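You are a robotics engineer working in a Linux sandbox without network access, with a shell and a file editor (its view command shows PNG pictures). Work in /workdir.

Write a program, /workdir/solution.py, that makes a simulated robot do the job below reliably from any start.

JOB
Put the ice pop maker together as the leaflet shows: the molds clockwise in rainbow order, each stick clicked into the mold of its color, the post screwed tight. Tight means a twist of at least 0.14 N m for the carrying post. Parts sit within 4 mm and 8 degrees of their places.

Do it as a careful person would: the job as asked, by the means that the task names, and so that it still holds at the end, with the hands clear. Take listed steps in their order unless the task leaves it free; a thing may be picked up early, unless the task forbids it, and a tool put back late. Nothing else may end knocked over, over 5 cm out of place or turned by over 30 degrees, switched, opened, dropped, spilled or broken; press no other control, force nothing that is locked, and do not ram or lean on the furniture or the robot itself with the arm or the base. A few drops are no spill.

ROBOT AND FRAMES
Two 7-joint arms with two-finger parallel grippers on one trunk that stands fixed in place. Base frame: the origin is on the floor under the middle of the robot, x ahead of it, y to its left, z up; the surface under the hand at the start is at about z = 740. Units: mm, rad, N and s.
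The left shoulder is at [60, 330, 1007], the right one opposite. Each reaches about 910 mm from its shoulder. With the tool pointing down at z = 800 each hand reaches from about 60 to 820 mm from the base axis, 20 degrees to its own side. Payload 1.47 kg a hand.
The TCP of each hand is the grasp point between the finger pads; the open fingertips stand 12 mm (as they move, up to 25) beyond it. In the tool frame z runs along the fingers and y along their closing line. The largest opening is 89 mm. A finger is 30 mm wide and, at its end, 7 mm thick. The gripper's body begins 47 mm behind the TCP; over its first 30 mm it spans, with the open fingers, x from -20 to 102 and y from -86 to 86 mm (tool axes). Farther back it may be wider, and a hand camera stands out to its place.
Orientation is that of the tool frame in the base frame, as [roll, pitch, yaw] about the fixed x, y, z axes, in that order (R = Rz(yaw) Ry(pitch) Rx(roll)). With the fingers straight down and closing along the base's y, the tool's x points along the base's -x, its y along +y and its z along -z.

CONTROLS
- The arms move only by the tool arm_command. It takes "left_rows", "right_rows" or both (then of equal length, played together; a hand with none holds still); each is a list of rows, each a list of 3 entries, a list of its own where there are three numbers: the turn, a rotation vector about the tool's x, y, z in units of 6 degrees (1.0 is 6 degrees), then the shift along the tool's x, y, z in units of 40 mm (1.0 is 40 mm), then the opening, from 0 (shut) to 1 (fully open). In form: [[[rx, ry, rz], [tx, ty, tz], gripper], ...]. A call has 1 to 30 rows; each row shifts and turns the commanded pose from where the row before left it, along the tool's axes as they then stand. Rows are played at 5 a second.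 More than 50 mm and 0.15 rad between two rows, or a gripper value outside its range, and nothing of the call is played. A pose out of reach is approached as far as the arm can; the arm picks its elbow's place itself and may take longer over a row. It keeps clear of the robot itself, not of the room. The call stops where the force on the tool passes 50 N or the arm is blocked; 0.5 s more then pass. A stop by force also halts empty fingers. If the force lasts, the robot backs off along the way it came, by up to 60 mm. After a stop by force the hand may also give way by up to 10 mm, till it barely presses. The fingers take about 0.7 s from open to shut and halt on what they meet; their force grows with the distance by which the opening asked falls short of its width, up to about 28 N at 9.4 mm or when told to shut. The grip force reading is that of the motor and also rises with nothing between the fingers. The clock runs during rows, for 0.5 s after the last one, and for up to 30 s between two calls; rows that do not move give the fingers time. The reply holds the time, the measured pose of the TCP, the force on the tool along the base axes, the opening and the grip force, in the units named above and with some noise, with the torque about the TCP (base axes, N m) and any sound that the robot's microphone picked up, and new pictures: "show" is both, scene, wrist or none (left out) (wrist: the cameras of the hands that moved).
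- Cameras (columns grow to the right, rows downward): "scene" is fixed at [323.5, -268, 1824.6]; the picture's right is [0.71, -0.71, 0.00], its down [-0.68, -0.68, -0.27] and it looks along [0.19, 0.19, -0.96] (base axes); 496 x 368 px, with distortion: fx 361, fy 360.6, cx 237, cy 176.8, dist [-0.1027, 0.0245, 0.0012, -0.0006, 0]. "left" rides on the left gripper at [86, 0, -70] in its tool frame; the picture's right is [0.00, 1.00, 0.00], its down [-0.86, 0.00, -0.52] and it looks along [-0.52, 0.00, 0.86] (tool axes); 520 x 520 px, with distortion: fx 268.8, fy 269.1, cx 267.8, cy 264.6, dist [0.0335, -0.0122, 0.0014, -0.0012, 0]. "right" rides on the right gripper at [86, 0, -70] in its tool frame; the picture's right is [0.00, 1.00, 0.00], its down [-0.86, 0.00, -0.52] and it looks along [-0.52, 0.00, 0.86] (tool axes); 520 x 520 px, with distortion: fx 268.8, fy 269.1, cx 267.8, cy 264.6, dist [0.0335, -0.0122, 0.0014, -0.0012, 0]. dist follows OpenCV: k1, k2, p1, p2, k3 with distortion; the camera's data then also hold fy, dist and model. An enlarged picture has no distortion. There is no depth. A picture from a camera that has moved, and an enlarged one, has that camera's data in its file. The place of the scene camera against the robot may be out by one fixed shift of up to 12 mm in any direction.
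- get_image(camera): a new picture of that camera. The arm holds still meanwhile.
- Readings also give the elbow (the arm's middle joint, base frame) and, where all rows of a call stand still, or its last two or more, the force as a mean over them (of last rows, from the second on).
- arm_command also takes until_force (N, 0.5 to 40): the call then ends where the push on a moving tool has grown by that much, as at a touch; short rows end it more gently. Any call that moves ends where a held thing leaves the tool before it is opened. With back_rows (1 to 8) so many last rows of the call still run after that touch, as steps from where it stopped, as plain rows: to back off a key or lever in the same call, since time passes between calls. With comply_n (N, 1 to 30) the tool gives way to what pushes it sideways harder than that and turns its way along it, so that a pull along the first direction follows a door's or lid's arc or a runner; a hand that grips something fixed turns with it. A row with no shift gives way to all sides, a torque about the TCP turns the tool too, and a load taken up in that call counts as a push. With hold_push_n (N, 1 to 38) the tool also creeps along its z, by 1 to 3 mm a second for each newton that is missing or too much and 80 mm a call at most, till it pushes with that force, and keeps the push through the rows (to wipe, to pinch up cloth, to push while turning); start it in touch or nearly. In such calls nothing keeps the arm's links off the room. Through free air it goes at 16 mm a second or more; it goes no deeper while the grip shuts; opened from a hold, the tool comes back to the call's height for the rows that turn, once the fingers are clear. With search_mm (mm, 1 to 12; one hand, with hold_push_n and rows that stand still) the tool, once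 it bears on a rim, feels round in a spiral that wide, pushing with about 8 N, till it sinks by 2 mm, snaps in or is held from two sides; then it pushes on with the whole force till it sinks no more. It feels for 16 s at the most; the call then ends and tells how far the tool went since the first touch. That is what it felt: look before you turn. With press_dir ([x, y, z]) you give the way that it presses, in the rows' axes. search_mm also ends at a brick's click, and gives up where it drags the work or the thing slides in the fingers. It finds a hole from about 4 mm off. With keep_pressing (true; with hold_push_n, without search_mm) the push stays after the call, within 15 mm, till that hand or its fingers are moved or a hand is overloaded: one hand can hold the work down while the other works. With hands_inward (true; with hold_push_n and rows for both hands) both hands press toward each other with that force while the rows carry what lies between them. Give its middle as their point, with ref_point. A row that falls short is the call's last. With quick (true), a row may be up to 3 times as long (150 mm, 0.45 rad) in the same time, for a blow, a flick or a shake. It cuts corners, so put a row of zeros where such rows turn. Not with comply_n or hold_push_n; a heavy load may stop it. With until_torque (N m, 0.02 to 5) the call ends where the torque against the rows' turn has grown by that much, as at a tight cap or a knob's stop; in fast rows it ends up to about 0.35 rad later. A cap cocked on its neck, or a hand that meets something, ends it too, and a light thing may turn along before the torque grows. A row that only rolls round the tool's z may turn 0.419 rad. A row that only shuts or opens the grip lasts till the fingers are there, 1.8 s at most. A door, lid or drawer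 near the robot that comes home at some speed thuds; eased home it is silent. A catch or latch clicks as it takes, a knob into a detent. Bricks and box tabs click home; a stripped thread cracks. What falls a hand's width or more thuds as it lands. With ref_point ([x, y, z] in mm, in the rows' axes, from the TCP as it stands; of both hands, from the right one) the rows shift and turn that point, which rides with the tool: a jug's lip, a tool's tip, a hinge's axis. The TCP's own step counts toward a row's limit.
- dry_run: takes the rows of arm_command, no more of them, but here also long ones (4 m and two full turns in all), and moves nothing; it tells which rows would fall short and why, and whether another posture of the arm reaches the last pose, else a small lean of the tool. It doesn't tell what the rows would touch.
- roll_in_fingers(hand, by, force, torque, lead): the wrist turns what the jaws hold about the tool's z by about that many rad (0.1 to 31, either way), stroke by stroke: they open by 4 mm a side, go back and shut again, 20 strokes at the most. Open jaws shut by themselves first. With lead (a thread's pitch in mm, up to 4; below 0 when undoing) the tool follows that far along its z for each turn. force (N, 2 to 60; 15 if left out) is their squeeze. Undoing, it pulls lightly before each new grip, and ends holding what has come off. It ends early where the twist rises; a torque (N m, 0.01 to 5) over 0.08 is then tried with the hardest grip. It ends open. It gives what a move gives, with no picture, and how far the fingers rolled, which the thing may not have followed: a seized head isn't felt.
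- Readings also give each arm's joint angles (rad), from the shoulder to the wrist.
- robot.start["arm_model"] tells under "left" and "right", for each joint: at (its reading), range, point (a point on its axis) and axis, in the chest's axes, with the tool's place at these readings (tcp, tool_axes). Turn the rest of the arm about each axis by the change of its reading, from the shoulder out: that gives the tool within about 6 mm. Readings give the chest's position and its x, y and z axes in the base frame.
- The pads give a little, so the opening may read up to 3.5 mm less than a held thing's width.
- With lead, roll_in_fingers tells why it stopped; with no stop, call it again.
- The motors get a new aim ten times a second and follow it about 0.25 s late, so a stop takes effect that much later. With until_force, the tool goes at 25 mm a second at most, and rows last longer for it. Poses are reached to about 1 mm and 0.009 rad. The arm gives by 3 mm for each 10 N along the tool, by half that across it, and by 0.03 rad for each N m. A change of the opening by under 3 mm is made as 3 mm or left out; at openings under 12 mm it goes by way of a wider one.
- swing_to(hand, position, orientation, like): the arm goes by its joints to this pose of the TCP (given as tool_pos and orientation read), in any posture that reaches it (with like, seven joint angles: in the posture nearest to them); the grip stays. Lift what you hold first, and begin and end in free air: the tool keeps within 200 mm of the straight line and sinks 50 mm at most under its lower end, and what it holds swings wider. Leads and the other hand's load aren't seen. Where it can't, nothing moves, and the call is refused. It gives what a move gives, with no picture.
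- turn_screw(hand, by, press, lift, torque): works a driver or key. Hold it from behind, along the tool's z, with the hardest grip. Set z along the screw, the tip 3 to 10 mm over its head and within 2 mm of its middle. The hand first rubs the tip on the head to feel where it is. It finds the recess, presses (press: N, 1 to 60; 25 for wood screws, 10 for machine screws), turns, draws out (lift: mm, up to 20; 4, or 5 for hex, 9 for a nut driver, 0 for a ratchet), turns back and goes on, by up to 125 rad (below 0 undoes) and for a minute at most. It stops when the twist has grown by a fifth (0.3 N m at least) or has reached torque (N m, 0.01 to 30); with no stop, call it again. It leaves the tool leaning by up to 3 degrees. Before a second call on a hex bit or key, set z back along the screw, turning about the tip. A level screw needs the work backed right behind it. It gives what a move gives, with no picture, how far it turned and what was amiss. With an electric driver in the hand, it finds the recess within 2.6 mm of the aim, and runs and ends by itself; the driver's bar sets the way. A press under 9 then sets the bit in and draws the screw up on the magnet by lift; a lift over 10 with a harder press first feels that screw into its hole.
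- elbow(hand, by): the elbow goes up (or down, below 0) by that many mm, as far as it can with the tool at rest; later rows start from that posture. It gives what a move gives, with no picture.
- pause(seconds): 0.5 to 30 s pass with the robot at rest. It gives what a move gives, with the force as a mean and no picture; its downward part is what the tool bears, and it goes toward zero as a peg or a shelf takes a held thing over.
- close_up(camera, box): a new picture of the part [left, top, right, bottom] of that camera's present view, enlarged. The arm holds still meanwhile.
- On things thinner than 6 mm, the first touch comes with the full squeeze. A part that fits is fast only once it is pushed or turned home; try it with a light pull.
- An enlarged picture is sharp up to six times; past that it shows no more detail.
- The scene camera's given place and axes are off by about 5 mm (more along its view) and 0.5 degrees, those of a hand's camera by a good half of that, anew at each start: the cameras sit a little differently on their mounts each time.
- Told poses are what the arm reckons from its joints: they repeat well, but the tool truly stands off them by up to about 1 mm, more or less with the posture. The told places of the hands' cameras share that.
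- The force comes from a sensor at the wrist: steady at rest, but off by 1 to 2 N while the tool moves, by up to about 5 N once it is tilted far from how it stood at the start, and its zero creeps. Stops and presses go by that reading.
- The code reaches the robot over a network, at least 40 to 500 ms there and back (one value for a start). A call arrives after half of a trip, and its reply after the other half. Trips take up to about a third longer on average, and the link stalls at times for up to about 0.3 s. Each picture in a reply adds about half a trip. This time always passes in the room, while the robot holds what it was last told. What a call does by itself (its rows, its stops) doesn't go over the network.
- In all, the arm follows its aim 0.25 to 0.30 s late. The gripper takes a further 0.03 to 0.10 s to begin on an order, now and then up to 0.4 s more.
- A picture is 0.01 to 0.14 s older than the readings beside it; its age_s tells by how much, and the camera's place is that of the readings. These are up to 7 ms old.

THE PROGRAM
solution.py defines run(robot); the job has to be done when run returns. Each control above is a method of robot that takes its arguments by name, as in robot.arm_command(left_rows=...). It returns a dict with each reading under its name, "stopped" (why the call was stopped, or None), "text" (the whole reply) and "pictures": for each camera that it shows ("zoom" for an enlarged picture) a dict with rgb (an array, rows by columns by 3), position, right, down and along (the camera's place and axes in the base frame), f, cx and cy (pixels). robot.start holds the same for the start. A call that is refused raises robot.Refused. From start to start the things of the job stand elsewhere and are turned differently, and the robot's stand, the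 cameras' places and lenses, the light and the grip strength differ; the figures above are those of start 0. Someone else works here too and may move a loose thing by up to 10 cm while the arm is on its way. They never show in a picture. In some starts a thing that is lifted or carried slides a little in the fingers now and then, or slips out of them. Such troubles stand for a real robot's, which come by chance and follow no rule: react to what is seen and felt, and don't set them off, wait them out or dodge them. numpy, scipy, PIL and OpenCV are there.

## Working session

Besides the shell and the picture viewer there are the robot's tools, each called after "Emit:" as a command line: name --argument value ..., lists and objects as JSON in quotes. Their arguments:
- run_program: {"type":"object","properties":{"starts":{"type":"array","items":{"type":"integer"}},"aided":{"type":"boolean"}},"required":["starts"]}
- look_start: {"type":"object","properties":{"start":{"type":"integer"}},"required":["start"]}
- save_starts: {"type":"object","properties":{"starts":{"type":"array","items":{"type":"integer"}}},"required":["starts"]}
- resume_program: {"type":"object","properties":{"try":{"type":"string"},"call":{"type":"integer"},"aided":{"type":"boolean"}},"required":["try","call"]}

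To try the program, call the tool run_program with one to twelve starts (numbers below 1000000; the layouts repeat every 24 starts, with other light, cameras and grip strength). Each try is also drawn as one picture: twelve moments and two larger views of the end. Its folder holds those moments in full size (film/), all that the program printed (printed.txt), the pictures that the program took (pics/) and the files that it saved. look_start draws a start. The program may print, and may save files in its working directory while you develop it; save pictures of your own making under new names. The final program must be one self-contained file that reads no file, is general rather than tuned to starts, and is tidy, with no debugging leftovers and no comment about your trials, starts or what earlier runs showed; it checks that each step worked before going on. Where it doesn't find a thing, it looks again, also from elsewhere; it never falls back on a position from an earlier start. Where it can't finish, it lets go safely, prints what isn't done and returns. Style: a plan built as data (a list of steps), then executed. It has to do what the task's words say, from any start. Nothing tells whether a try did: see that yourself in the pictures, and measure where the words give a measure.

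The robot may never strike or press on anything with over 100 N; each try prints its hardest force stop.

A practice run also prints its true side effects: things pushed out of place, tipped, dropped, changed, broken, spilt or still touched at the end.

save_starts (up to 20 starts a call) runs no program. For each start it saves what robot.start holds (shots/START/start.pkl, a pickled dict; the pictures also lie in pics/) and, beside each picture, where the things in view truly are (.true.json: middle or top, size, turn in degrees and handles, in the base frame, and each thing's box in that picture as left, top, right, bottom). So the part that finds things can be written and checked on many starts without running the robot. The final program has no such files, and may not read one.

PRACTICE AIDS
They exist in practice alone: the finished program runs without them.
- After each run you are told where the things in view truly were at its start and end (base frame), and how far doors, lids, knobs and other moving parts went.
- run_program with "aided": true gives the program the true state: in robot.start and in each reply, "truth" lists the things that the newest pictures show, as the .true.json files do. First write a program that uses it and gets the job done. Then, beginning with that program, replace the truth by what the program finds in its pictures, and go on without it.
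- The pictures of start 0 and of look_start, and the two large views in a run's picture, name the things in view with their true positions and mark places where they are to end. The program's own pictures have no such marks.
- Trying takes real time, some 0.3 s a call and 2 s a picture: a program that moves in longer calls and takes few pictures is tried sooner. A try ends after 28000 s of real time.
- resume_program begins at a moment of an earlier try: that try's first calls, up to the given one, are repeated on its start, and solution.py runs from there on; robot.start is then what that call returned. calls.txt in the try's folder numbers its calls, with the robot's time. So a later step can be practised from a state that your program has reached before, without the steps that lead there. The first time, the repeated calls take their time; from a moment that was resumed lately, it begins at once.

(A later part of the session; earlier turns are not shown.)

```bash
cd /workdir && cat dev/src/60_grips*
```

```text
# ---------------------------------------------------------------- ways to hold a thing

class Grip:
    """The tool's pose in a thing's frame, the width between the pads, how poor the hold is, and how far
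    from the thing each open finger passes."""

    def __init__(self, tool, width, cost=0.0, play=7.0):
        self.tool, self.width, self.cost, self.play = tool, width, cost, play

    @property
    def opening(self):
        return max(self.width + 2 * self.play, 13)

    def but(self, cost, play=None):
        return Grip(self.tool, self.width, self.cost + cost, play or self.play)


def clearance(grips, poses, boxes, opened=True, enough=12.0):
    """The gripper's least gap to some boxes, for each grip and its list of tool poses (n, m, 4, 4)."""
    sizes = np.array([grip.opening if opened else grip.width for grip in grips])
    gaps = np.zeros(len(grips))
    for size in np.unique(sizes):
        placings = gripper_boxes(size).at(poses[sizes == size].reshape(-1, 4, 4))
        gaps[sizes == size] = placings.gap(boxes, enough).reshape(-1, poses.shape[1]).min(1)
    return gaps


def tools_of(grips):
    return np.reshape([grip.tool for grip in grips], (-1, 1, 4, 4))


BACK = 70.0
WAY_IN = np.array([shift(z=-back) for back in (0, 22, 46, BACK)])
WAY_UP = np.array([shift(z=up) for up in (25, 50, 75)])
ALL_ROUND = np.arange(-18, 18) * np.pi / 18


def grips_at(spot, width, cost, leans=np.r_[ALL_ROUND, ALL_ROUND + np.pi / 36], depths=(4, 7, 12)):
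    """Grips that close along a spot's x axis. With no lean they come from its z; the tips reach `depth` beyond it."""
    return [Grip(spot @ turn('z', side) @ turn('y', np.pi + lean) @ shift(z=depth - tip_reach(width)), width,
                 cost + 0.04 * max(12 - depth, 0) ** 2)
            for side in (np.pi / 2, -np.pi / 2) for lean in leans for depth in depths]


def spot(z, spin=0.0):
    return shift(z=z) @ turn('z', spin)


def free_of(shape, grips):
    """The grips in which only the pads touch the shape."""
    snug = [grip.but(0, 2.0) for grip in grips]
    gaps = np.minimum(clearance(snug, tools_of(grips), shape.boxes, enough=2), clearance(grips, tools_of(grips) @ WAY_IN, shape.boxes, enough=2))
    return [grip for grip, gap in zip(grips, gaps) if gap > 0.8]


def joined(lists):
    return list(itertools.chain.from_iterable(lists))


ACROSS = np.pi / 2
GRIPS = {
    MOLD: joined(grips_at(spot(z), 43.6 + z / 14, 0) + grips_at(spot(z, ACROSS), 25.6 + z / 13, 0.3) for z in (32, 12, -8, -27)),
    STICK: joined(grips_at(spot(z, spin), width, cost + 8 * abs(spin)) for spin in (0, 0.25, -0.25)
                  for z, width, cost in ((-23, 14, 0), (-33, 14, 0.4), (36, 20.5, 0.4)))
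    + grips_at(spot(9), 51, 1) + grips_at(spot(2), 51, 1, (ACROSS, -ACROSS)) + grips_at(spot(9, ACROSS), 33, 2)
    + grips_at(spot(-26, ACROSS), 3, 1.5) + grips_at(spot(34, ACROSS), 9.4, 1)
    + joined(grips_at(shift(x, y, 6.5) @ turn('y', ACROSS), 12, 1.5, depths=(4.5, 7))
             for x, y in [(x, y) for x in (0, 8, -8, 15, -15) for y in (14, -14)] + [(20, 0), (-20, 0)]),
    POST: joined(grips_at(spot(z, spin), width, cost, ALL_ROUND[(np.abs(np.sin(ALL_ROUND)) > 0.7)])
                 for spin in ALL_ROUND[:18] for z, width, cost in ((-25, 14, 1), (0, 14, 0), (22, 14, 0), (62, 31.6, 2))),
    STAND: joined(grips_at(pocket @ shift(0, 3, 27), 50.5, 0, np.linspace(-1.04, 1.04, 21), (10,)) for pocket in POCKETS)}
TOP_GRIPS = {
    MOLD: grips_at(spot(32), 46, 0, (0, 0.1, 0.2, 0.3, -0.1, -0.2, -0.3), (8, 13)),
    STICK: grips_at(spot(36), 20.5, 0, (0,), (20,)) + grips_at(spot(36), 20.5, 1, (0, 0.15, -0.15), (14,)),
    POST: joined(grips_at(spot(62, spin), 31.6, 0, (0,), (12,)) for spin in ALL_ROUND[:18:2])}
GRIPS = {shape: free_of(shape, grips + TOP_GRIPS.get(shape, [])) for shape, grips in GRIPS.items()}
TWINS = {MOLD: (0, np.pi), STICK: (0, np.pi), POST: ALL_ROUND[::3]}
MOST_LEAN = {MOLD: 0.45, STICK: 0.3, POST: 0.2}
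HOVER = {MOLD: 70.0, STICK: 65.0, POST: 45.0}
STROKE = 2.1
STROKE_PATH = np.array([turn('z', roll) for roll in np.linspace(0, STROKE, 5)])
SCREWING_ROOM = around(18, 18, 0, 140) + disc(48, 135, 205) + disc(80, 200, 520)


class Planner(Finder):
    """Chooses how to pick a part up, whether to pass it from hand to hand, and how to set it in."""

    def reachable(self, hand, poses, things):
        """Which lists of poses (n, m, 4, 4) the arm reaches in one posture, with its links clear of the things."""
        q, ok = hand.chain.inverse(poses)
        ok &= hand.chain.links(q).gap(things, 15) > 8
        steady = np.abs(np.diff(q.reshape(len(poses), -1, 7), axis=1)).max((1, 2)) < 1.0
        return ok.reshape(len(poses), -1).all(1) & steady

    def picks(self, hand, thing, extra=Boxes()):
        """The grips by which the hand can take a thing where it is, the best first."""
        tilts = np.arccos(-(thing.pose @ tools_of(GRIPS[thing.shape]))[:, 0, 2, 2].clip(-1, 1))
        grips = [grip.but(3 * tilt ** 2 + cost, play) for grip, tilt in zip(GRIPS[thing.shape], tilts) if tilt < 1.05
                 for play, cost in ((7.0, 0), (3.5, 2))]
        clutter = self.clutter(thing) + self.walls + hand.other.resting_boxes() + extra
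        rise = shift()[None] if thing is self.stand else WAY_UP
        tests = (
            lambda g, T: (clearance(g, T, self.table + self.plates, False), 0.3, 4, 0.8),
            lambda g, T: (clearance(g, T @ WAY_IN, clutter), 1.0, 9, 0.8),
            lambda g, T: (clearance(g, rise @ T, clutter, False), 0.0, 4, 0.3),
            lambda g, T: (clearance(g, T, self.cloth), -99, 6, 0.3),
            lambda g, T: (1.0 * self.reachable(hand, np.hstack([T, T @ WAY_IN[-1], rise[-1] @ T]), clutter + self.table), 0.5, 0, 0))
        for test in tests:
            if grips:
                gaps, least, wanted, price = test(grips, thing.pose @ tools_of(grips))
                grips = [grip.but(price * max(wanted - gap, 0)) for grip, gap in zip(grips, gaps) if gap > least]
        return sorted(grips, key=lambda grip: grip.cost)

    def settings(self, hand, part, grips):
        """The grips in which the hand can set the part in, camera outward, each with the part's turn in its seat."""
        options = [(grip.but(0, 4.0), spin) for grip in grips for spin in TWINS[part.shape]
                   if -grip.tool[2, 2] > np.cos(MOST_LEAN[part.shape])
                   and (part is self.post or (turn('z', spin) @ grip.tool)[1, 0] > 0.8)]
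        if not options:
            return []
        grips = [grip for grip, _ in options]
        tools = np.array([[self.stand.pose @ part.seat @ turn('z', spin) @ grip.tool] for grip, spin in options])
        work = tools @ (STROKE_PATH if part is self.post else shift()[None])
        clutter = self.clutter(part)
        gaps = clearance(grips, np.hstack([work, tools @ WAY_IN[1:], WAY_UP[:2] @ tools]), clutter)
        costs = 0.6 * np.maximum(9 - gaps, 0)
        if hand.other.held is self.stand:
            clutter += hand.other.arm_boxes()
            room = clearance(grips, work, hand.other.arm_boxes(), enough=60)
            gaps, costs = np.minimum(gaps, room), costs + (60 - room) / 10
        ok = self.reachable(hand, np.hstack([shift(z=HOVER[part.shape]) @ tools, work]), clutter + self.walls) & (gaps > 1.0)
        if part is self.post:
            costs += 0.3 * np.abs(hand.chain.inverse(work)[0][:, 6]).reshape(len(work), -1).max(1)
        found = [(grip.but(cost + 12 * (1 - grip.tool[2, 2] ** 2), 6.0), spin)
                 for (grip, spin), cost, good in zip(options, costs, ok) if good]
        return sorted(found, key=lambda option: option[0].cost)

    def passes(self, giving, grips):
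        """The grips that the other hand can take while one holds the part, the best first."""
        if not grips:
            return []
        shut, opened = (gripper_boxes(gap).at(giving.tool) for gap in (giving.width, giving.width + 12))
        leaving = sum((gripper_boxes(giving.width + 12).at(giving.tool @ back) for back in WAY_IN[1:3]), opened)
        gaps = np.minimum(clearance(grips, tools_of(grips) @ WAY_IN, shut), clearance(grips, tools_of(grips), leaving, False))
        return sorted((grip.but(0.5 * max(10 - gap, 0)) for grip, gap in zip(grips, gaps) if gap > 3), key=lambda grip: grip.cost)

    def meeting(self, hand, part, giving, taking):
        """A pose of the part, low over the table, in which one hand can pass it to the other. None if there is none."""
        a, b = giving.tool[:3, 2], taking.tool[:3, 2]
        middle = frame(a + b + 0.01 * taking.tool[:3, 0], hand.side * (a - b) + 1e-6, (giving.tool + taking.tool)[:3, 3] / 2)
        options = [(abs(pitch - 0.3) + abs(roll) + abs(yaw) + (z - 880) / 60 + abs(y) / 300 + abs(x - 470) / 150,
                    shift(x, y, z) @ turn('z', yaw) @ turn('y', -pitch) @ turn('x', roll) @ frame(-UP, (0, -1, 0)) @ inv(middle))
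                   for x in (430, 500, 570) for y in (-130, 0, 130) for z in (880, 940, 1000) for pitch in (0, 0.45, 0.9, 1.35)
                   for roll, yaw in ((0, 0), (0.35, 0), (-0.35, 0), (0, 0.4), (0, -0.4))]
        poses = np.array([H for _, H in sorted(options, key=lambda option: option[0])])
        things = self.obstacles(part) + self.cloth
        for batch in np.array_split(poses, 9):
            for arm, grip in ((hand, giving), (hand.other, taking)):
                tools = batch[:, None] @ grip.tool @ WAY_IN[[0, -1]]
                if len(batch):
                    batch = batch[(clearance([grip] * len(batch), tools, things, enough=30) > 25) & self.reachable(arm, tools, things)]
            for H in batch[part.shape.boxes.at(batch).gap(things) > 25] if len(batch) else ():
                links = [arm.chain.links(arm.chain.inverse(H @ grip.tool)[0]) for arm, grip in ((hand, giving), (hand.other, taking))]
                if links[0].gap(Boxes(links[1].poses[0], links[1].halves), 60)[0] > 50:
                    return H
        return None

    def route(self, hand, part, giving, passes, endings):
        """The way on from a hold with at most so many passes: its cost, and the next grip and meeting if any."""
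        direct = self.settings(hand, part, [Grip(giving.tool, giving.width)])
        if direct:
            return direct[0][0].cost, None
        if hand.other not in endings:
            endings[hand.other] = [grip for grip, _ in self.settings(hand.other, part, TOP_GRIPS[part.shape])]
        for taking in self.passes(giving, endings[hand.other])[:4] if passes else ():
            H = self.meeting(hand, part, giving, taking)
            if H is not None:
                return 6 + taking.cost, (taking, H)
        if passes > 1:
            sideways = [g for g in GRIPS[part.shape] if g.tool[2, 3] < 5 and abs(g.tool[2, 2]) < 0.4 or g.tool[2, 2] > 0.6]
            for taking in self.passes(giving, sideways)[:12]:
                cost, _ = self.route(hand.other, part, taking, 1, endings)
                H = self.meeting(hand, part, giving, taking) if cost < np.inf else None
                if H is not None:
                    return 8 + taking.cost + cost, (taking, H)
        return np.inf, None

    def choose_pick(self, part):
        """The hand and grip with which the part gets into its seat most easily."""
        options = sorted(((grip, hand) for hand in self.hands for grip in self.picks(hand, part)), key=lambda o: o[0].cost)
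        best, endings = (np.inf, None, None), {}
        for hand in self.hands:
            for grip, _ in self.settings(hand, part, [grip for grip, owner in options if owner is hand])[:1]:
                pick = next(g for g, owner in options if g.tool is grip.tool and owner is hand)
                best = min(best, (grip.cost + 2 * (hand is not self.nearer_hand(part)), hand, pick), key=lambda o: o[0])
        for passes, least, tries in ((1, 6, 60), (2, 14, 6)):
            for grip, hand in options[:tries]:
                if grip.cost + least + 1 < best[0]:
                    cost = grip.cost + self.route(hand, part, grip, passes, endings)[0]
                    best = min(best, (cost + 2 * (hand is not self.nearer_hand(part)), hand, grip), key=lambda o: o[0])
        if best[1] is None:
            raise Trouble(f'there is no way to take the {part.name}')
        return best[1:]

    def steadying_grips(self, hand, move=np.eye(4)):
        """The grips on the stand, after a move of it, that leave the other hand room to turn the post."""
        here = self.stand.pose
        self.stand.pose = move @ here
        grips = self.picks(hand, self.stand, SCREWING_ROOM.at(self.stand.pose))
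        self.stand.pose = here
        return grips

    def stand_moves(self):
        """The free moves of the stand over the table, and no move at all; first those that suit both hands best."""
        here = self.stand.pose
        shifts = np.array([np.eye(4)] + [shift(x - here[0, 3], y) for x in range(430, 680, 20) for y in range(-120, 121, 15)])
        things = self.clutter(self.stand, *self.riders())
        body = disc(87, 0, POCKET_TOP, 6).at(here)
        gaps = [body.at(np.eye(4) + share * (shifts - np.eye(4))).gap(things + self.plates + self.cloth, 10)
                for share in np.linspace(0, 1, 9)]
        shifts = shifts[np.min(gaps, axis=0) > min(gaps[0][0] - 0.5, 4)]
        work = np.array([pocket @ frame((0, -0.15, -1), (0, 1, 0), (0, 0, z)) for pocket in POCKETS for z in (95, 200)])
        missed = sum((~hand.chain.inverse(shifts[:, None] @ here @ work)[1]).reshape(len(shifts), -1).sum(1) for hand in self.hands)
        lengths = np.linalg.norm(shifts[:, :3, 3], axis=1)
        costs = 2 * missed + 1.5 * (lengths > 0) + lengths / 150 + (60 - body.at(shifts).gap(things, 60)) / 30
        moves = [(cost + (yaw != 0) * (0.3 if length else 1.5), S @ here @ turn('z', yaw) @ inv(here))
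                 for S, cost, length in zip(shifts, costs, lengths) for yaw in (0, 0.35, -0.35)]
        return [move for _, move in sorted(moves, key=lambda option: option[0])[:45]]

    def free_spot(self, hand):
        """A tool pose in which the held part is as low as can be on a bare piece of the table."""
        part, load = hand.held, hand.tool_boxes()
        turns = [turn('z', yaw) @ turn('y', tilt) @ DOWN @ turn('z', roll) for yaw in ALL_ROUND[::6]
                 for tilt in (0, 0.4, 0.8, 1.1) for roll in ALL_ROUND[::9]]
        turns.append(pose(hand.pose[:3, :3]))
        options = []
        for R in turns:
            low = resting(part.shape, R @ inv(hand.grip), TABLE_Z) @ hand.grip
            low[2, 3] += max(3 - gripper_boxes(hand.gap + 10).at(shift(500) @ low).gap(self.table)[0], 0)
            height = (low @ inv(hand.grip))[2, 3]
            options += [(height + abs(y - hand.side * 200) / 30, shift(x, y) @ low) for x in (400, 460, 520) for y in range(-400, 401, 80)]
        tools = np.array([T for _, T in sorted(options, key=lambda option: option[0])])[:, None]
        things = self.clutter(part) + self.plates + self.cloth + self.walls
        tools = tools[load.at(tools[:, 0]).gap(things, 50) > 45]
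        for T in tools[self.reachable(hand, np.hstack([tools, shift(z=60) @ tools]), things), 0]:
            return T
        raise Trouble(f'there is no room to put the {part.name} down')
```

```bash
cd /workdir && cat dev/src/70_job* dev/src/80_plan*; cat dev/ld.py
```

```text
# ---------------------------------------------------------------- handling the things

THREAD_PITCH, TIGHT, CLICK_FORCE = 2.0, 0.2, 40.0


class Job(Planner):
    """The skills of which the job is made."""

    def __init__(self, robot):
        super().__init__(robot)
        self.stand_in_doubt = True

    def approach(self, hand, T):
        """Goes on to a pose, feeling for anything in the way."""
        if self.glide(hand, T, 6, until_force=6)['stopped']:
            if apart(hand.pose, T)[0] > 3.5:
                self.glide(hand, hand.pose @ shift(z=-50))
                raise Trouble(f'the {hand.name} hand touched something on its way')
            self.glide(hand, hand.pose @ shift(z=-0.8))

    def close_on(self, hand, thing, grip):
        self.set_fingers(hand, 0)
        if not max(grip.width - 6, 0.3) < hand.gap < grip.width + 5:
            self.let_go(hand, grip.opening)
            raise Trouble(f'the {hand.name} hand missed the {thing.name}')
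        hand.held, hand.grip, hand.width = thing, inv(thing.pose) @ hand.pose, grip.width

    def let_go(self, hand, opening=None):
        """Opens a little and draws the hand back along its fingers."""
        hand.held = None
        self.set_fingers(hand, opening or max(hand.width + 10, 13))
        self.glide(hand, hand.pose @ shift(z=-BACK), 20)

    def check_hold(self, hand):
        if hand.gap < max(hand.width - 6, 0.3):
            part, hand.held = hand.held, None
            part.pose = None
            raise Trouble(f'the {part.name} slipped out of the {hand.name} hand')

    def behold(self, hand, lookers):
        """Makes sure that the hand still has its part, and sees how it sits in the fingers."""
        self.check_hold(hand)
        if not self.measure_grip(hand, [self.look(looker, hand.held.points) for looker in lookers]):
            raise Trouble(f'the {hand.held.name} is not seen in the {hand.name} hand')

    def take(self, hand, thing, grip):
        """Grips a thing where it was seen, after a last look to see that it is still there."""
        planned = thing.pose
        self.go(hand, planned @ grip.tool @ WAY_IN[-1])
        self.set_fingers(hand, grip.opening)
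        view = self.look(hand)
        self.notice_changes(view)
        T = refine([view], thing.shape, thing.cue, planned, self.screens(thing), (8, 5, 3), RESTING, pose(t=planned[:3, 3]))
        in_sight = view.shows(placed(planned, thing.shape.points), self.screens(thing)).mean() > 0.4
        if thing.pose is not planned or in_sight and (apart(T, planned)[0] > 6 or self.shown(thing, view) < 0.2):
            raise Trouble(f'the {thing.name} has been moved')
        self.approach(hand, planned @ grip.tool)
        self.close_on(hand, thing, grip)

    def pick(self, part):
        self.locate(part)
        hand, grip = self.choose_pick(part)
        self.park(hand.other)
        self.take(hand, part, grip)
        hand.grip = grip.tool
        self.glide(hand, WAY_UP[-1] @ hand.pose, 15)
        return hand

    def pass_on(self, giver, grip, meeting):
        """Hands a part over in the air and gives the hand that has it then."""
        part, taker = giver.held, giver.other
        self.go(giver, meeting @ giver.grip)
        self.check_hold(giver)
        if not self.travel(taker, part.pose @ grip.tool @ shift(z=-BACK - 30)):
            self.go(taker, part.pose @ grip.tool @ WAY_IN[-1])
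        self.set_fingers(taker, max(grip.opening, 60))
        planned = part.pose
        self.behold(giver, self.hands)
        if apart(planned, part.pose)[0] > 15 or not self.passes(Grip(giver.grip, giver.width), [grip]):
            self.park(taker)
            return giver
        taker.opening = grip.opening
        self.glide(taker, part.pose @ grip.tool @ WAY_IN[-1], still=3)
        self.approach(taker, part.pose @ grip.tool)
        self.close_on(taker, part, grip)
        self.let_go(giver)
        giver.opening = FULL_GAP
        self.glide(giver, giver.pose @ shift(z=-30), still=2)
        self.behold(taker, self.hands)
        self.park(giver)
        return taker

    def fetch(self, part):
        """Gets the part into a hand that can set it in, and gives that hand."""
        self.ready_stand()
        hand = next((hand for hand in self.hands if hand.held is part), None) or self.pick(part)
        self.check_hold(hand)
        self.measure_grip(hand, [self.look(hand, part.points)])
        for _ in range(5):
            cost, step = self.route(hand, part, Grip(hand.grip, hand.width), 2, {})
            if step is None:
                break
            hand = self.pass_on(hand, *step)
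        if step is not None or cost == np.inf:
            self.put_down(hand)
            raise Trouble(f'the {part.name} could not be set in from that hold')
        return hand

    def put_down(self, hand):
        spot = self.free_spot(hand)
        self.go(hand, shift(z=60) @ spot)
        self.glide(hand, spot, 4, until_force=4)
        self.let_go(hand)

    def ready_stand(self):
        """Makes sure of where the stand is, and slides it to where both hands reach every pocket and can steady it."""
        if self.stand_in_doubt:
            free = [hand for hand in self.hands if not hand.held]
            self.locate_stand(min(free, key=lambda hand: hand is not self.nearer_hand(self.stand)))
            handle = self.post if self.post.done else self.stand
            options = sorted(((grip, hand) for hand in free for grip in self.picks(hand, handle)), key=lambda o: o[0].cost)[:40]
            for move in self.stand_moves():
                if self.post.done or all(self.steadying_grips(hand, move) for hand in free):
                    if np.allclose(move, np.eye(4)) or any(self.slide_stand(hand, handle, grip, move) for grip, hand in options):
                        break
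            self.stand_in_doubt = False

    def slide_stand(self, hand, handle, grip, move):
        """Moves the stand over the table with this grip. Tells whether the grip was fit for it."""
        before, things = self.stand.pose, self.clutter(self.stand, *self.riders())
        path = np.array([between(handle.pose @ grip.tool, move @ handle.pose @ grip.tool, share) for share in np.linspace(0, 1, 8)])
        path = np.vstack([path, path[-1] @ WAY_IN])[None]
        if clearance([grip], path, things)[0] < 5 or not self.reachable(hand, path, things + hand.other.resting_boxes())[0]:
            return False
        self.park(hand.other)
        self.take(hand, handle, grip)
        start = hand.pose
        self.glide(hand, shift(z=3 * (handle is self.post)) @ move @ start, 10, until_force=12)
        self.glide(hand, shift(z=start[2, 3] - hand.pose[2, 3]) @ hand.pose)
        after = hand.pose @ inv(start) @ before
        self.note_stand(shift(*after[:2, 3], before[2, 3]) @ turn('z', yaw_of(after)))
        self.let_go(hand)
        self.locate_stand(hand)
        return True

    def line_up(self, hand, lift):
        """Brings the held part over its seat, `lift` above it, and gives the tool's pose for the seat."""
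        part = hand.held
        for _, spin in self.settings(hand, part, [Grip(hand.grip, hand.width)]):
            if self.travel(hand, shift(z=HOVER[part.shape]) @ self.stand.pose @ part.seat @ turn('z', spin) @ hand.grip):
                break
        else:
            raise Trouble(f'the {part.name} cannot be brought over its seat')
        for _ in range(4):
            self.check_hold(hand)
            view = self.look(hand, np.vstack([part.points, self.stand.points]))
            if not self.measure_grip(hand, [view]):
                raise Trouble(f'the {part.name} is not seen in the {hand.name} hand')
            if not self.follow_stand([view]):
                raise Trouble('the stand is not where it was')
            if not self.settings(hand, part, [Grip(hand.grip, hand.width)]):
                raise Trouble(f'the {part.name} has slid in the fingers')
            seat = self.stand.pose @ part.seat @ turn('z', spin) @ hand.grip
            distance, angle = apart(hand.pose, shift(z=lift) @ seat)
            if distance < 4 and angle < 0.04:
                return seat
            self.glide(hand, shift(z=lift) @ seat, 12)
        raise Trouble(f'the {part.name} does not hold still in the fingers')

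    def lower(self, hand, seat, first, last):
        """Lowers the held part till it touches, slowly from `first` down to `last` above its seat. Gives the rest of the way."""
        if not self.glide(hand, shift(z=first) @ seat, 3, until_force=5)['stopped']:
            self.glide(hand, shift(z=last) @ seat, 1.5, until_force=4)
        self.check_hold(hand)
        return (hand.pose - seat)[2, 3]

    def feel_way_in(self, hand, seat):
        """Feels round for the opening, where the part has landed on its rim."""
        down = (hand.pose[:3, :3].T @ -UP).tolist()
        self.play(hand, [[[0, 0, 0], [0, 0, 0]]] * 3, hold_push_n=8, search_mm=4, press_dir=down)
        return (hand.pose - seat)[2, 3]

    def leave_in_seat(self, hand, part):
        """Lets go after a part was set in, and looks whether it sits as it should."""
        self.let_go(hand)
        self.set_fingers(hand, 75)
        part.seated = True
        self.note_stand(self.stand.pose)
        views = [self.look(hand, np.vstack([part.points, self.stand.points]))]
        if not (self.follow_stand(views) and self.check_seat(part, views)):
            views = self.locate_stand(hand)
            if not self.check_seat(part, views):
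                raise Trouble(f'the {part.name} does not sit in its place')

    def hold_stand(self, hand):
        """Takes hold of the stand from the side, out of the way of the hand that turns the post."""
        self.locate_stand(hand)
        grips = self.steadying_grips(hand)
        if not grips:
            raise Trouble('the stand cannot be held')
        self.take(hand, self.stand, grips[0])

    def start_post(self):
        """Sets the post on the stud of the steadied stand, and gives the hand that has its knob."""
        hand = self.fetch(self.post)
        self.park(hand)
        self.hold_stand(hand.other)
        seat = self.line_up(hand, 22)
        if self.lower(hand, seat, 15, -2) > 7.5 and self.feel_way_in(hand, seat) > 7.5:
            raise Trouble('the post caught on its stud')
        self.post.seated = True
        return hand

    def retake_post(self):
        """Steadies the stand and grips the knob of the post that already stands on its stud."""
        self.ready_stand()
        hand = next((hand for hand in self.hands[::-1] if self.steadying_grips(hand.other)), self.right)
        self.hold_stand(hand.other)
        for grip, spin in self.settings(hand, self.post, TOP_GRIPS[POST][:1])[:1]:
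            self.take(hand, self.post, Grip(shift(z=3) @ turn('z', spin) @ grip.tool, grip.width))
        if hand.held is not self.post:
            raise Trouble("the post's knob cannot be reached")
        return hand

    def screw_post(self, post):
        """Turns the post down, stroke by stroke on the side away from the steadying hand, till the twist is reached."""
        hand = self.retake_post() if post.seated else self.start_post()
        knob = placed(post.pose, (0, 0, 62))
        start = frame(-UP, hand.pose[:3, 0], (knob[0], knob[1], hand.pose[2, 3]))
        hand.held, tight = None, False
        for _ in range(18):
            stopped = self.call('roll_in_fingers', hand=hand.name, by=STROKE, lead=THREAD_PITCH, torque=TIGHT)['stopped']
            hand.opening = hand.gap
            if stopped:
                tight = 'torque asked' in stopped
                break
            start[2, 3] -= THREAD_PITCH * STROKE / (2 * np.pi) * (start[2, 3] - self.stand.pose[2, 3] > 165)
            self.glide(hand, start)
        self.glide(hand, hand.pose @ shift(z=-BACK))
        self.park(hand)
        self.leave_in_seat(hand.other, post)
        if not tight:
            raise Trouble('the post did not become tight')

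    def place_mold(self, mold):
        hand = self.fetch(mold)
        seat = self.line_up(hand, 36)
        if self.lower(hand, seat, 5, -5) > 4:
            raise Trouble(f'the {mold.name} caught on its pocket')
        self.leave_in_seat(hand, mold)

    def place_stick(self, stick):
        if not self.molds[self.sticks.index(stick)].seated:
            raise Trouble(f'the mold for the {stick.name} is not in its place')
        hand = self.fetch(stick)
        seat = self.line_up(hand, 30)
        if self.lower(hand, seat, 10, -8) > 4.5:
            raise Trouble(f'the {stick.name} caught on its mold')
        touch = hand.pose
        for depth in np.arange(3, 30, 1.5):
            reply = self.glide(hand, shift(z=-depth) @ touch, 3, still=1)
            if 'snap' in reply['text'] or hand.force[2] > CLICK_FORCE or reply['stopped']:
                break
        self.glide(hand, shift(z=1) @ hand.pose)
        if 'snap' not in reply['text']:
            raise Trouble(f'the {stick.name} did not click')
        self.leave_in_seat(hand, stick)

    def recover(self, unload):
        """After a trouble: sees what is still held, and gets the hands into free air.

        A loose part stays in its hand unless it is to be put down."""
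        self.stand_in_doubt = True
        for hand in sorted(self.hands, key=lambda hand: hand.held is self.stand):
            if hand.held is self.stand or hand.held and hand.held.seated:
                self.let_go(hand)
            elif hand.held and hand.gap < max(hand.width - 6, 0.3):
                hand.held.pose, hand.held = None, None
            if self.room(hand, hand.joints)[0] < 10:
                self.glide(hand, shift(z=60) @ hand.pose if hand.held else hand.pose @ shift(z=-50), 15)
        for hand in sorted(self.hands, key=lambda hand: hand.held is not None) * 2:
            if apart(hand.pose, hand.rest)[0] > 20:
                self.travel(hand, hand.rest)
        for hand in self.hands:
            if hand.held and unload:
                self.put_down(hand)
                self.park(hand)

    def inspect(self):
        """Looks the stand over with both cameras; a part that is not seen in its seat is no longer done."""
        views = joined(self.locate_stand(hand) for hand in self.hands)
        for part in self.riders():
            part.done &= self.check_seat(part, views)


# ---------------------------------------------------------------- the plan

ROUNDS, TRIES = 3, 3


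def make_plan(job):
    """The steps in the leaflet's order, each as (what is to be done, the skill, the part)."""
    return ([('screw the post tight', job.screw_post, job.post)]
            + [(f'put the {mold.name} in its pocket', job.place_mold, mold) for mold in job.molds]
            + [(f'click the {stick.name} into its mold', job.place_stick, stick) for stick in job.sticks])


def attempt(job, title, skill, *arguments):
    """Tries a step a few times, and tells whether it worked."""
    for count in range(1, TRIES + 1):
        try:
            skill(*arguments)
            return True
        except (Trouble, job.robot.Refused) as trouble:
            print(f'{title}: {trouble}')
        for _ in range(3):
            try:
                job.recover(unload=count > 1)
                break
            except (Trouble, job.robot.Refused) as trouble:
                print(f'getting the hands free: {trouble}')
    return False


def run(robot):
    job = Job(robot)
    plan = make_plan(job)
    if attempt(job, 'find the things', job.survey):
        for _ in range(ROUNDS):
            for title, skill, part in plan:
                part.done = part.done or attempt(job, title, skill, part)
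            attempt(job, 'look the work over', job.inspect)
            if all(part.done for _, _, part in plan):
                break
    attempt(job, 'take the hands away', job.recover, True)
    for title, _, part in plan:
        if not part.done:
            print(f'not done: {title}')
import pickle,sys,time,glob
for f in sorted(glob.glob('dev/src/*.py')): exec(compile(open(f).read(),f,'exec'))
np.set_printoptions(precision=1,suppress=True,linewidth=170)
src=open('dev/vt.py').read(); exec(src[src.index('def draw'):src.index('def loadv')]); exec(src[src.index('def crop'):src.index('def calibrated')])
class FakeRobot:
    class Refused(Exception): pass
    def __init__(s,start): s.start=start
def load(run,cls=None,views=True):
    d=pickle.load(open(glob.glob(f'runs/{run}/data.pkl')[-1],'rb'))
    b=(cls or globals().get('Job',Finder))(FakeRobot(d['start']))
    for h in b.hands: h.eye.mount,h.eye.white=d['eyes'][h.name]
    for k,v in d['boxes'].items(): setattr(b,k,Boxes(*v))
    b.by={t.name:t for t in [b.stand]+b.parts}
    for k,T in d['things'].items(): b.by[k].pose=T
    b.d=d; b.truth=d['truth']
    def view(i):
        v=d['views'][i]; pic=dict(v['pic']); pic['rgb']=cv2.imdecode(np.frombuffer(pic['rgb'],np.uint8),1)
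        x=View(pic,getattr(b,v['hand']).eye,Boxes(*v['blind'])); x.rgb=pic['rgb']; x.hand=v['hand']; x.info=v; x.id=i; return x
    b.view=view
    return b
def tname(t): return {'stand': 'ice pop stand', 'post': 'carrying post'}.get(t.name, t.name)
def terr(b,t,T=None):
    T=t.pose if T is None else T
    if T is None: return None
    return T[:3,3]+(T[:3,2]*17 if t.name=='stand' else 0)-b.truth[tname(t)]['centre']
def restore(b,k):
    e=b.d['events'][k]
    for n,(T,s) in e['things'].items(): b.by[n].pose,b.by[n].seated=T,s
    for h in b.hands:
        for a,v in e['hands'][h.name].items(): setattr(h,a,b.by[v] if a=='held' and v else v)
    return e
def desc(g): return 'w%.0f play%.0f cost%.1f z%.0f lean%.0f'%(g.width,g.play,g.cost,(g.tool@shift(z=tip_reach(g.width)-10))[2,3],np.degrees(np.arccos(np.clip(-g.tool[2,2],-1,1))))
def why(b,p,h=None,n=12):
    h=h or b.nearer_hand(p)
    tilts=np.arccos(-(p.pose@tools_of(GRIPS[p.shape]))[:,0,2,2].clip(-1,1))
    G=[(g.but(0,3.5),t) for g,t in zip(GRIPS[p.shape],tilts) if t<1.05]
    gs=[g for g,_ in G]; T=p.pose@tools_of(gs)
    names={t.name:t.boxes for t in [b.stand]+b.parts if t is not p and t.pose is not None}; names.update(leaf=b.leaflet,walls=b.walls,troughs=b.troughs,arm=h.other.resting_boxes())
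    ok=b.reachable(h,np.hstack([T,T@WAY_IN[-1],WAY_UP[-1]@T]),b.clutter(p)+b.table+b.walls)
    fl=clearance(gs,T,b.table+b.plates,False)
    gaps={k:clearance(gs,T@WAY_IN,v) for k,v in names.items()}; up=clearance(gs,WAY_UP@T,b.clutter(p),False)
    worst=np.min([fl,up]+list(gaps.values()),axis=0)-20*~ok
    for i in np.argsort(-worst)[:n]:
        print(desc(gs[i]),'tilt%.0f floor %.1f up %.1f'%(np.degrees(G[i][1]),fl[i],up[i]),ok[i],T[i,0,:3,2],{k:round(float(v[i]),1) for k,v in gaps.items() if v[i]<6})
def show(b,ids,things,out='v/x.png',size=400,cols=4):
    ims=[]
    for i in ids:
        v=b.view(i); im=cv2.resize(v.smooth.clip(0,255).astype(np.uint8),None,fx=2,fy=2,interpolation=cv2.INTER_CUBIC)
        for t in things:
            T=v.info['things'][t.name] if not isinstance(t,tuple) else t[1]; t=t[0] if isinstance(t,tuple) else t
            if T is None: continue
            for px in v.project(outline(v,t.shape,T,Boxes())[0])[0]: cv2.circle(im,tuple(np.round(px*2+0.5).astype(int).tolist()),1,(255,0,255),-1)
        im=cv2.resize(im,(size,size),interpolation=cv2.INTER_AREA); cv2.putText(im,str(i),(4,16),0,0.55,(255,255,255),2); ims.append(im)
    while len(ims)%min(cols,len(ims)): ims.append(ims[0]*0)
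    c=min(cols,len(ims)); cv2.imwrite(out,np.vstack([np.hstack(ims[k:k+c]) for k in range(0,len(ims),c)])[...,::-1])
def tile(ims,out='v/x.png',cols=3):
    while len(ims)%min(cols,len(ims)): ims.append(ims[0]*0)
    c=min(cols,len(ims)); cv2.imwrite(out,np.vstack([np.hstack(ims[k:k+c]) for k in range(0,len(ims),c)])[...,::-1])
def zoomed(v,t,T,size=400,cue=False,screens=Boxes(),pad=25,more=()):
    px=v.project(placed(T,t.shape.points))[0]; c=(px.min(0)+px.max(0))/2; s=size/(np.ptp(px,axis=0).max()+2*pad)
    M=np.array([[s,0,size/2-s*c[0]],[0,s,size/2-s*c[1]]])
    src=np.dstack([v.cue(t.cue)*255]*3) if cue else v.smooth*(1.0 if v.smooth.mean()>90 else 1.4)
    im=cv2.warpAffine(src.clip(0,255).astype(np.uint8),M,(size,size),flags=cv2.INTER_CUBIC)
    for U,col in [(T,(255,0,255))]+[(U,(0,255,255)) for U in more]:
        for p in v.project(outline(v,t.shape,U,screens)[0])[0]: cv2.circle(im,tuple(np.round(M@np.r_[p,1]).astype(int).tolist()),1,col,-1)
    cv2.putText(im,str(v.id),(4,16),0,0.55,(255,255,255),2); return im
```

```bash
cd /workdir && ls runs | tail -30; cat runs/012_start5/log.txt | cut -c1-220 | head -120
```

```text
005_start3
006_start16
007_start0
007_start1
007_start10
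007_start11
007_start2
007_start3
007_start4
007_start5
007_start6
007_start7
007_start8
007_start9
008_start3
009_start3
010_start0
010_start17
010_start23
010_start5
011_start0
011_start17
011_start23
011_start5
012_start0
012_start1
012_start2
012_start23
012_start3
012_start5
[  34 #19] find_stand ['0.61 [652.6  62.7]']
[  56 #28] find_stand ['0.74 [651.9  63.4]']
[  79 #37] find_stand ['0.87 [652.4  62.7]']
[  79 #37] find_table (np.float64(1096.0), np.float64(-544.0))
[  79 #37] find_boards ['0.67 [ 688.4 -202.9]', '0.58 [693.7 305.3]']
[  79 #37] find_leaflet ['0.49 [873.5  13.4]']
[  79 #37] survey post [ 1.1 -1.6  1.1] tilt 87/88; red mold [ 0.6 -1.7  0.2] tilt 0/0; orange mold [-1.  -1.1  1. ] tilt 0/0; yellow mold [ 1.8 -2.6  0.7] tilt 4/0; green mold [ 1.6 -0.9 -0.1] tilt 88/88; blue mold [-0.
[ 110 #39] stand True [16] [-0.5  0.1  0. ] [ 0. -0.  0.] err [-0.2  0.1  0.8] tilt 0/0
[ 110 #39] hold left w50 play7 cost0.2 z27 lean0 [-0. -0. -1.]
[ 138 #51] stand True [18] [ 0.6 -0.   0. ] [ 0.  -0.   0.2] err [-0.7 -0.3  0.8] tilt 0/0
[ 138 #51] slid left stand w50 play7 cost0.2 z27 lean0 [  25.6 -119.8   -0.1] [0.  0.  0.3]
[ 145 #55] located post err [ 0.6 -0.9  0.6] tilt 86/88 ['19:0.86', '20:0.75']
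[ 145 #55] pick post left w14 play7 cost7.2 z23 lean80 tilt 21
[ 162 #63] grip left [22] gap 13.6 score  0.80 moved [-0.3  1.4  0.4] [2.1 0.4 0. ] err [-0.5 -1.4  1.2] tilt 88/88
[ 162 #63] pass left w32 play6 cost0.5 z60 lean0 [500.   39.2 848.8]
[ 172 #69] grip left [23, 24] gap 13.6 score  0.59 moved [ 0.2 -0.8 -0.1] [-0.   0.3  0. ] err [-0.9 -0.   1.2] tilt 62/61
[ 183 #77] grip right [25, 26] gap 31.6 score  0.74 moved [ 0.1 -0.8  0.2] [ 0.7  0.3 -0.1] err [-0.8 -0.8  0.6] tilt 62/61
[ 195 #81] stand True [27] [-0.1 -0.2 -0. ] [ 0. -0.  0.] err [-0.9 -0.1  0.8] tilt 0/0
[ 195 #81] hold left w50 play7 cost1.3 z27 lean36 [ 0.5  0.3 -0.8]
[ 211 #89] grip right [29] gap 31.6 score  0.54 moved [-0.2  0.  -1.2] [-0.6 -0.   0. ] err [ 0.2 -0.2 -0.1] tilt 1/1
[ 211 #89] stand True [29] [-0.7  0.7 -0. ] [ 0.  -0.   0.1] err [-0.2  0.5  0.8] tilt 0/0
[ 213 #91] grip right [30] gap 31.6 score  0.52 moved [-0.1  0.5 -0.1] [-0.2 -0.1  0. ] err [ 0.5 -0.3 -0.1] tilt 0/0
[ 213 #91] stand True [30] [-0.2  0.1 -0. ] [ 0. -0. -0.] err [-0.1  0.9  0.7] tilt 0/0
[ 218 #93] stopped arm_command stopped in row 11 (right hand): touch
[ 218 #93] lowered 5.3 [ 0.3 -0.1 -0.5]
[ 337 #110] stopped roll_in_fingers the twist at the wrist rose to the torque asked for
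[ 346 #116] stand True [31] [ 0.  -0.1  0. ] [ 0.   0.  -0.3] err [-0.1  1.2  0.3] tilt 0/0
[ 346 #116] seat post True [31] 0.85 [0.  0.9 0.1] [ 0.   0.2 -0. ] err [0.1 1.4 0.3] tilt 0/0
[ 352 #121] located red mold err [-0.1 -1.1  0.5] tilt 0/0 ['32:0.67', '33:0.78']
[ 352 #121] pick red mold left w46 play7 cost0.1 z30 lean10 tilt 10
[ 367 #128] grip left [35] gap 45.6 score  0.63 moved [ 0.2 -1.3 -1.7] [-0.1 -0.2  0.1] err [ 0.   0.3 -0.3] tilt 0/0
[ 372 #131] grip left [36] gap 45.6 score  0.72 moved [-0.3  0.1  0.3] [-0.5  0.4 -0.3] err [-2.  -1.  -0.1] tilt 1/0
[ 372 #131] stand True [36] [ 1.6 -1.5  0. ] [ 0.  -0.  -0.1] err [-1.7 -0.3  0.3] tilt 0/0
[ 374 #133] grip left [37] gap 45.6 score  0.69 moved [-0.2 -0.1 -0.4] [ 0.5  0.2 -0.1] err [-1.3 -0.3 -0.1] tilt 0/1
[ 374 #133] stand True [37] [-0.4  0.1  0. ] [ 0. -0.  0.] err [-1.6  0.1  0.3] tilt 0/0
[ 379 #135] stopped arm_command stopped in row 7 (left hand): touch
[ 379 #135] lowered -0.6 [0.1 0.3 0.1]
[ 383 #139] stand True [38] [ 0.1 -0.1  0. ] [-0.  -0.  -0.1] err [-1.7 -0.   0.3] tilt 0/0
[ 383 #139] seat red mold True [38] 0.75 [-0.5  0.8 -0.2] [-0.4  0.8 -0.1] err [-1.8 -0.9  0.2] tilt 0/0
[ 389 #143] located orange mold err [-1.  -0.7  0.2] tilt 0/0 ['39:0.71', '40:0.78']
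[ 389 #143] pick orange mold left w46 play7 cost0.0 z30 lean5 tilt 5
[ 403 #150] grip left [42] gap 45.6 score  0.59 moved [ 0.5  4.5 -3.5] [ 1.9 -0.4 -0.3] err [-4.3 -1.8 -2.4] tilt 2/0
[ 408 #154] grip left [43] gap 45.6 score  0.71 moved [-0.7 -2.1  1.1] [-1.5  0.4  0.6] err [-1.5  1.3 -0.4] tilt 1/2
[ 408 #154] stand True [43] [-0.7  0.  -0. ] [ 0.  0. -0.] err [-1.6  0.6  0.3] tilt 0/0
[ 409 #156] grip left [44] gap 45.6 score  0.65 moved [0.  0.6 0.2] [0.9 0.1 0.2] err [-2.1  2.3 -1.3] tilt 1/1
[ 409 #156] stand True [44] [0.4 0.7 0. ] [0. 0. 0.] err [-1.   0.2  0.3] tilt 0/0
[ 415 #158] stopped arm_command stopped in row 7 (left hand): touch
[ 415 #158] lowered -1.8 [0. 1. 0.]
[ 419 #162] stand True [45] [1.7 0.4 0. ] [ 0.   0.  -0.5] err [-0.7  0.5  0.4] tilt 0/0
[ 419 #162] seat orange mold True [45] 0.74 [-1.   0.7 -0.8] [-0.8  0.8 -0.3] err [-1.6  1.   0.4] tilt 0/0
[ 425 #167] located yellow mold err [-0.4 -0.4  0.2] tilt 0/0 ['46:0.80', '47:0.71']
[ 425 #167] pick yellow mold left w46 play7 cost0.0 z30 lean5 tilt 5
[ 438 #174] grip left [49] gap 45.6 score  0.65 moved [ 0.3 -0.8 -0.4] [-0.2 -0.2 -0. ] err [ 0.3 -1.4 -0.1] tilt 0/0
[ 444 #177] grip left [50] gap 45.6 score  0.71 moved [-0.7  0.4  0.3] [ 0.   0.8 -0.4] err [-0.5 -0.3 -0.4] tilt 1/1
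[ 444 #177] stand True [50] [0.4 0.3 0. ] [ 0.   0.  -0.1] err [-0.5  0.1  0.4] tilt 0/0
[ 446 #179] grip left [51] gap 45.6 score  0.71 moved [-0.1  0.1 -0.4] [ 0.1  0.2 -0.1] err [-0.6 -0.7 -0.8] tilt 1/1
[ 446 #179] stand True [51] [ 0.2 -0.3 -0. ] [0. 0. 0.] err [-0.8 -0.1  0.4] tilt 0/0
[ 452 #181] stopped arm_command stopped in row 7 (left hand): touch
[ 452 #181] lowered -0.9 [ 0.1 -0.1  0.6]
[ 456 #185] stand True [52] [-0.6  0.4  0. ] [ 0.  0. -0.] err [-0.4  0.4  0.4] tilt 0/0
[ 456 #185] seat yellow mold True [52] 0.79 [ 0.7  0.4 -0.6] [-0.5 -0.8  1. ] err [-0.   0.4  0.5] tilt 0/0
[ 462 #190] located green mold err [-0.  -1.3  0.3] tilt 88/88 ['53:0.71', '54:0.74']
[ 462 #190] pick green mold left w43 play7 cost1.0 z-8 lean90 tilt 2
[ 476 #197] grip left [56] gap 43.3 score  0.71 moved [-0.1  0.9  1.7] [-0.3 -0.3  0. ] err [-0.2 -0.9 -0.2] tilt 88/88
[ 476 #197] pass left w46 play6 cost1.6 z34 lean0 [ 430.  -122.3  861.2]
[ 488 #203] grip left [57, 58] gap 43.3 score  0.64 moved [ 0.2  0.2 -0.3] [0.5 0.4 0.1] err [-1.1 -0.   0.2] tilt 45/45
[ 500 #211] grip right [59, 60] gap 45.6 score  0.71 moved [-0.1 -1.   0.1] [-0.2 -0.1  0.3] err [-1.1 -1.6 -0.7] tilt 45/45
[ 508 #215] grip right [61] gap 45.6 score  0.71 moved [ 0.7  5.5 -3.1] [ 3.3 -0.7 -0.5] err [ 3.  -2.5 -2.4] tilt 3/0
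[ 508 #215] stand True [61] [-0.2  0.4  0. ] [ 0.  -0.   0.4] err [0.1 0.6 0.4] tilt 0/0
[ 510 #217] grip right [62] gap 45.6 score  0.73 moved [-0.3  0.6 -0. ] [0.  0.3 0. ] err [ 3.5 -3.  -3.2] tilt 0/3
[ 510 #217] stand True [62] [0.1 0.1 0. ] [ 0.   0.  -0.1] err [0.2 0.5 0.4] tilt 0/0
[ 512 #218] stopped arm_command stopped in row 7 (right hand): touch
[ 512 #218] lowered 22.7 [ 0.  -0.1 -0.4]
[ 512 #218] TROUBLE put the green mold in its pocket: the green mold caught on its pocket
[ 519 #223] stand True [63] [ 0.4 -0.3  0. ] [ 0.   0.  -0.3] err [-0.1  0.1  0.4] tilt 0/0
[ 519 #224] grip right [64] gap 45.6 score  0.71 moved [-0.2 -4.9  2.2] [-2.7  0.3  0. ] err [ 0.1 -0.7 -0.5] tilt 0/0
[ 519 #225] REFUSED swing_to it found no way there; nothing moved
[ 519 #226] REFUSED swing_to it found no way there; nothing moved
[ 522 #228] REFUSED swing_to it found no way there; nothing moved
[ 522 #229] REFUSED swing_to it found no way there; nothing moved
[ 524 #231] REFUSED swing_to it found no way there; nothing moved
[ 525 #233] REFUSED swing_to it found no way there; nothing moved
[ 526 #235] REFUSED swing_to it found no way there; nothing moved
[ 528 #237] REFUSED swing_to it found no way there; nothing moved
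[ 529 #239] REFUSED swing_to it found no way there; nothing moved
[ 531 #241] REFUSED swing_to it found no way there; nothing moved
[ 531 #242] REFUSED swing_to it found no way there; nothing moved
[ 532 #244] REFUSED swing_to it found no way there; nothing moved
[ 534 #247] REFUSED swing_to it found no way there; nothing moved
[ 534 #248] REFUSED swing_to it found no way there; nothing moved
[ 536 #250] REFUSED swing_to it found no way there; nothing moved
[ 538 #253] REFUSED swing_to it found no way there; nothing moved
[ 539 #255] REFUSED swing_to it found no way there; nothing moved
[ 541 #258] REFUSED swing_to it found no way there; nothing moved
[ 543 #261] REFUSED swing_to it found no way there; nothing moved
[ 545 #264] REFUSED swing_to it found no way there; nothing moved
[ 548 #267] REFUSED swing_to it found no way there; nothing moved
[ 549 #269] REFUSED swing_to it found no way there; nothing moved
[ 550 #271] REFUSED swing_to it found no way there; nothing moved
[ 553 #274] REFUSED swing_to it found no way there; nothing moved
[ 554 #276] REFUSED swing_to it found no way there; nothing moved
[ 555 #278] REFUSED swing_to it found no way there; nothing moved
[ 557 #280] REFUSED swing_to it found no way there; nothing moved
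[ 559 #283] REFUSED swing_to it found no way there; nothing moved
[ 560 #285] REFUSED swing_to it found no way there; nothing moved
[ 564 #288] REFUSED swing_to it found no way there; nothing moved
[ 565 #290] REFUSED swing_to it found no way there; nothing moved
[ 567 #293] REFUSED swing_to it found no way there; nothing moved
[ 570 #296] REFUSED swing_to it found no way there; nothing moved
[ 572 #298] REFUSED swing_to it found no way there; nothing moved
[ 573 #300] REFUSED swing_to it found no way there; nothing moved
[ 575 #303] REFUSED swing_to it found no way there; nothing moved
[ 578 #306] REFUSED swing_to it found no way there; nothing moved
[ 578 #306] TROUBLE put the green mold in its pocket: the green mold cannot be brought over its seat
[ 581 #308] PUT DOWN green mold
[ 595 #315] stand True [65] [-0.   0.4  0. ] [0. 0. 0.] err [0.3 0.1 0.4] tilt 0/0
[ 610 #325] located green mold err [-0.1 -0.4  0.4] tilt 88/88 ['69:0.61', '70:0.72']
[ 610 #325] pick green mold right w42 play7 cost2.5 z-26 lean80 tilt 8
[ 623 #332] grip right [72] gap 42.0 score  0.75 moved [-0.1 -0.1 -0. ] [ 0.3 -0.3  0. ] err [-0.4 -0.5  0.9] tilt 87/88
[ 623 #332] pass right w46 play6 cost1.6 z34 lean0 [ 500.  -131.1  865.8]
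```

View /workdir/start0/pics/000_scene.png

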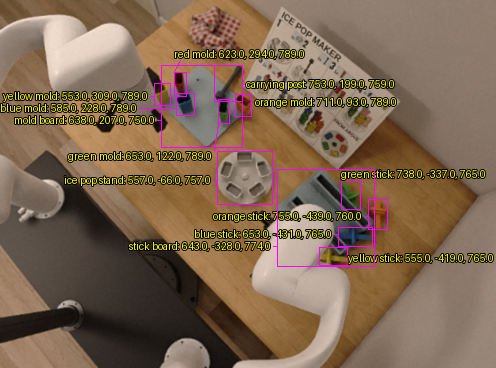

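```bash
cd /workdir && for s in 0 1 2 3 23; do echo == $s; grep -n "TROUBLE" runs/012_start$s/log.txt | grep -E "missed|moved|touched|no way to take|did not click" | cut -c1-150 | head -6; done; echo; grep -h -B3 "heard: snap" runs/012_start*/log.txt | grep -E "lowered|snap" | cut -c1-100 | head -40
```

```text
== 0
10:[ 135 #46] TROUBLE screw the post tight: the left hand missed the stand
32:[ 300 #127] TROUBLE screw the post tight: the stand has been moved
== 1
212:[1005 #580] TROUBLE click the green stick into its mold: the left hand missed the green stick
273:[1254 #712] TROUBLE put the red mold in its pocket: the left hand missed the red mold
279:[1290 #730] TROUBLE put the yellow mold in its pocket: the yellow mold has been moved
283:[1318 #745] TROUBLE put the yellow mold in its pocket: the right hand missed the yellow mold
287:[1350 #757] TROUBLE put the yellow mold in its pocket: the yellow mold has been moved
482:[1844 #1166] TROUBLE put the red mold in its pocket: there is no way to take the red mold
== 2
187:[ 926 #511] TROUBLE put the blue mold in its pocket: there is no way to take the blue mold
190:[ 942 #520] TROUBLE put the blue mold in its pocket: there is no way to take the blue mold
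461:[2125 #1230] TROUBLE put the red mold in its pocket: there is no way to take the red mold
== 3
== 23
52:[ 489 #190] TROUBLE put the orange mold in its pocket: the left hand touched something on its way
277:[1474 #756] TROUBLE click the green stick into its mold: the left hand touched something on its way
337:[1642 #896] TROUBLE put the yellow mold in its pocket: there is no way to take the yellow mold
340:[1655 #903] TROUBLE put the yellow mold in its pocket: there is no way to take the yellow mold
343:[1672 #912] TROUBLE put the yellow mold in its pocket: there is no way to take the yellow mold
347:[1716 #935] TROUBLE put the green mold in its pocket: the green mold has been moved

[1006 #508] lowered 3.9 [-0.3 -0.5  1.2]
[1011 #511] heard: snap [-2.4 -1.3 15.1]
[1332 #702] lowered 0.5 [-0.1 -0.4  2. ]
[1336 #705] heard: snap [-1.9 -0.3 16. ]
[1541 #825] lowered 1.0 [-0.1 -0.1  0.8]
[1545 #828] heard: snap [-1.1 -1.9 17.8]
[1624 #870] lowered 0.7 [ 0.1 -0.4  1.6]
[1630 #874] heard: snap [-2.5 -0.5 26.1]
[ 814 #456] lowered 3.5 [-0.6 -0.2  1.4]
[ 820 #461] heard: snap [-0.2  1.9 26.1]
[ 885 #501] lowered 1.1 [-0.1 -0.2  1.7]
[ 890 #505] heard: snap [-2.5  1.6 22.1]
[ 952 #546] lowered 4.2 [-0.6  0.2  1.7]
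[ 958 #551] heard: snap [-5.1  2.1 28. ]
[1095 #599] lowered 3.7 [0.1 0.6 0.4]
[1102 #604] heard: snap [-0.3  3.8 26.4]
[1200 #659] lowered 3.0 [ 0.4 -0.2  0.5]
[1205 #663] heard: snap [-0.6 -1.1 22.5]
[1888 #1057] lowered -0.2 [-0.4 -0.3  0.4]
[1894 #1061] heard: snap [-3.  -0.8 26.7]
[2023 #1155] lowered 0.4 [-0.5 -0.2  0.7]
[2028 #1159] heard: snap [-1.8 -3.3 25.2]
[1030 #497] lowered 0.2 [ 0.4 -0.5  1.1]
[1036 #501] heard: snap [-0.4 -1.  22.7]
[1114 #552] lowered 0.7 [ 0.3 -0.5  0.7]
[1120 #556] heard: snap [-2.   1.4 22.8]
[1193 #597] lowered 1.9 [0.7 0.  0.7]
[1198 #601] heard: snap [-2.7  2.8 22.6]
[1271 #642] lowered 0.5 [0.8 0.2 1.3]
[1275 #645] heard: snap [-0.4  1.1 15.9]
```

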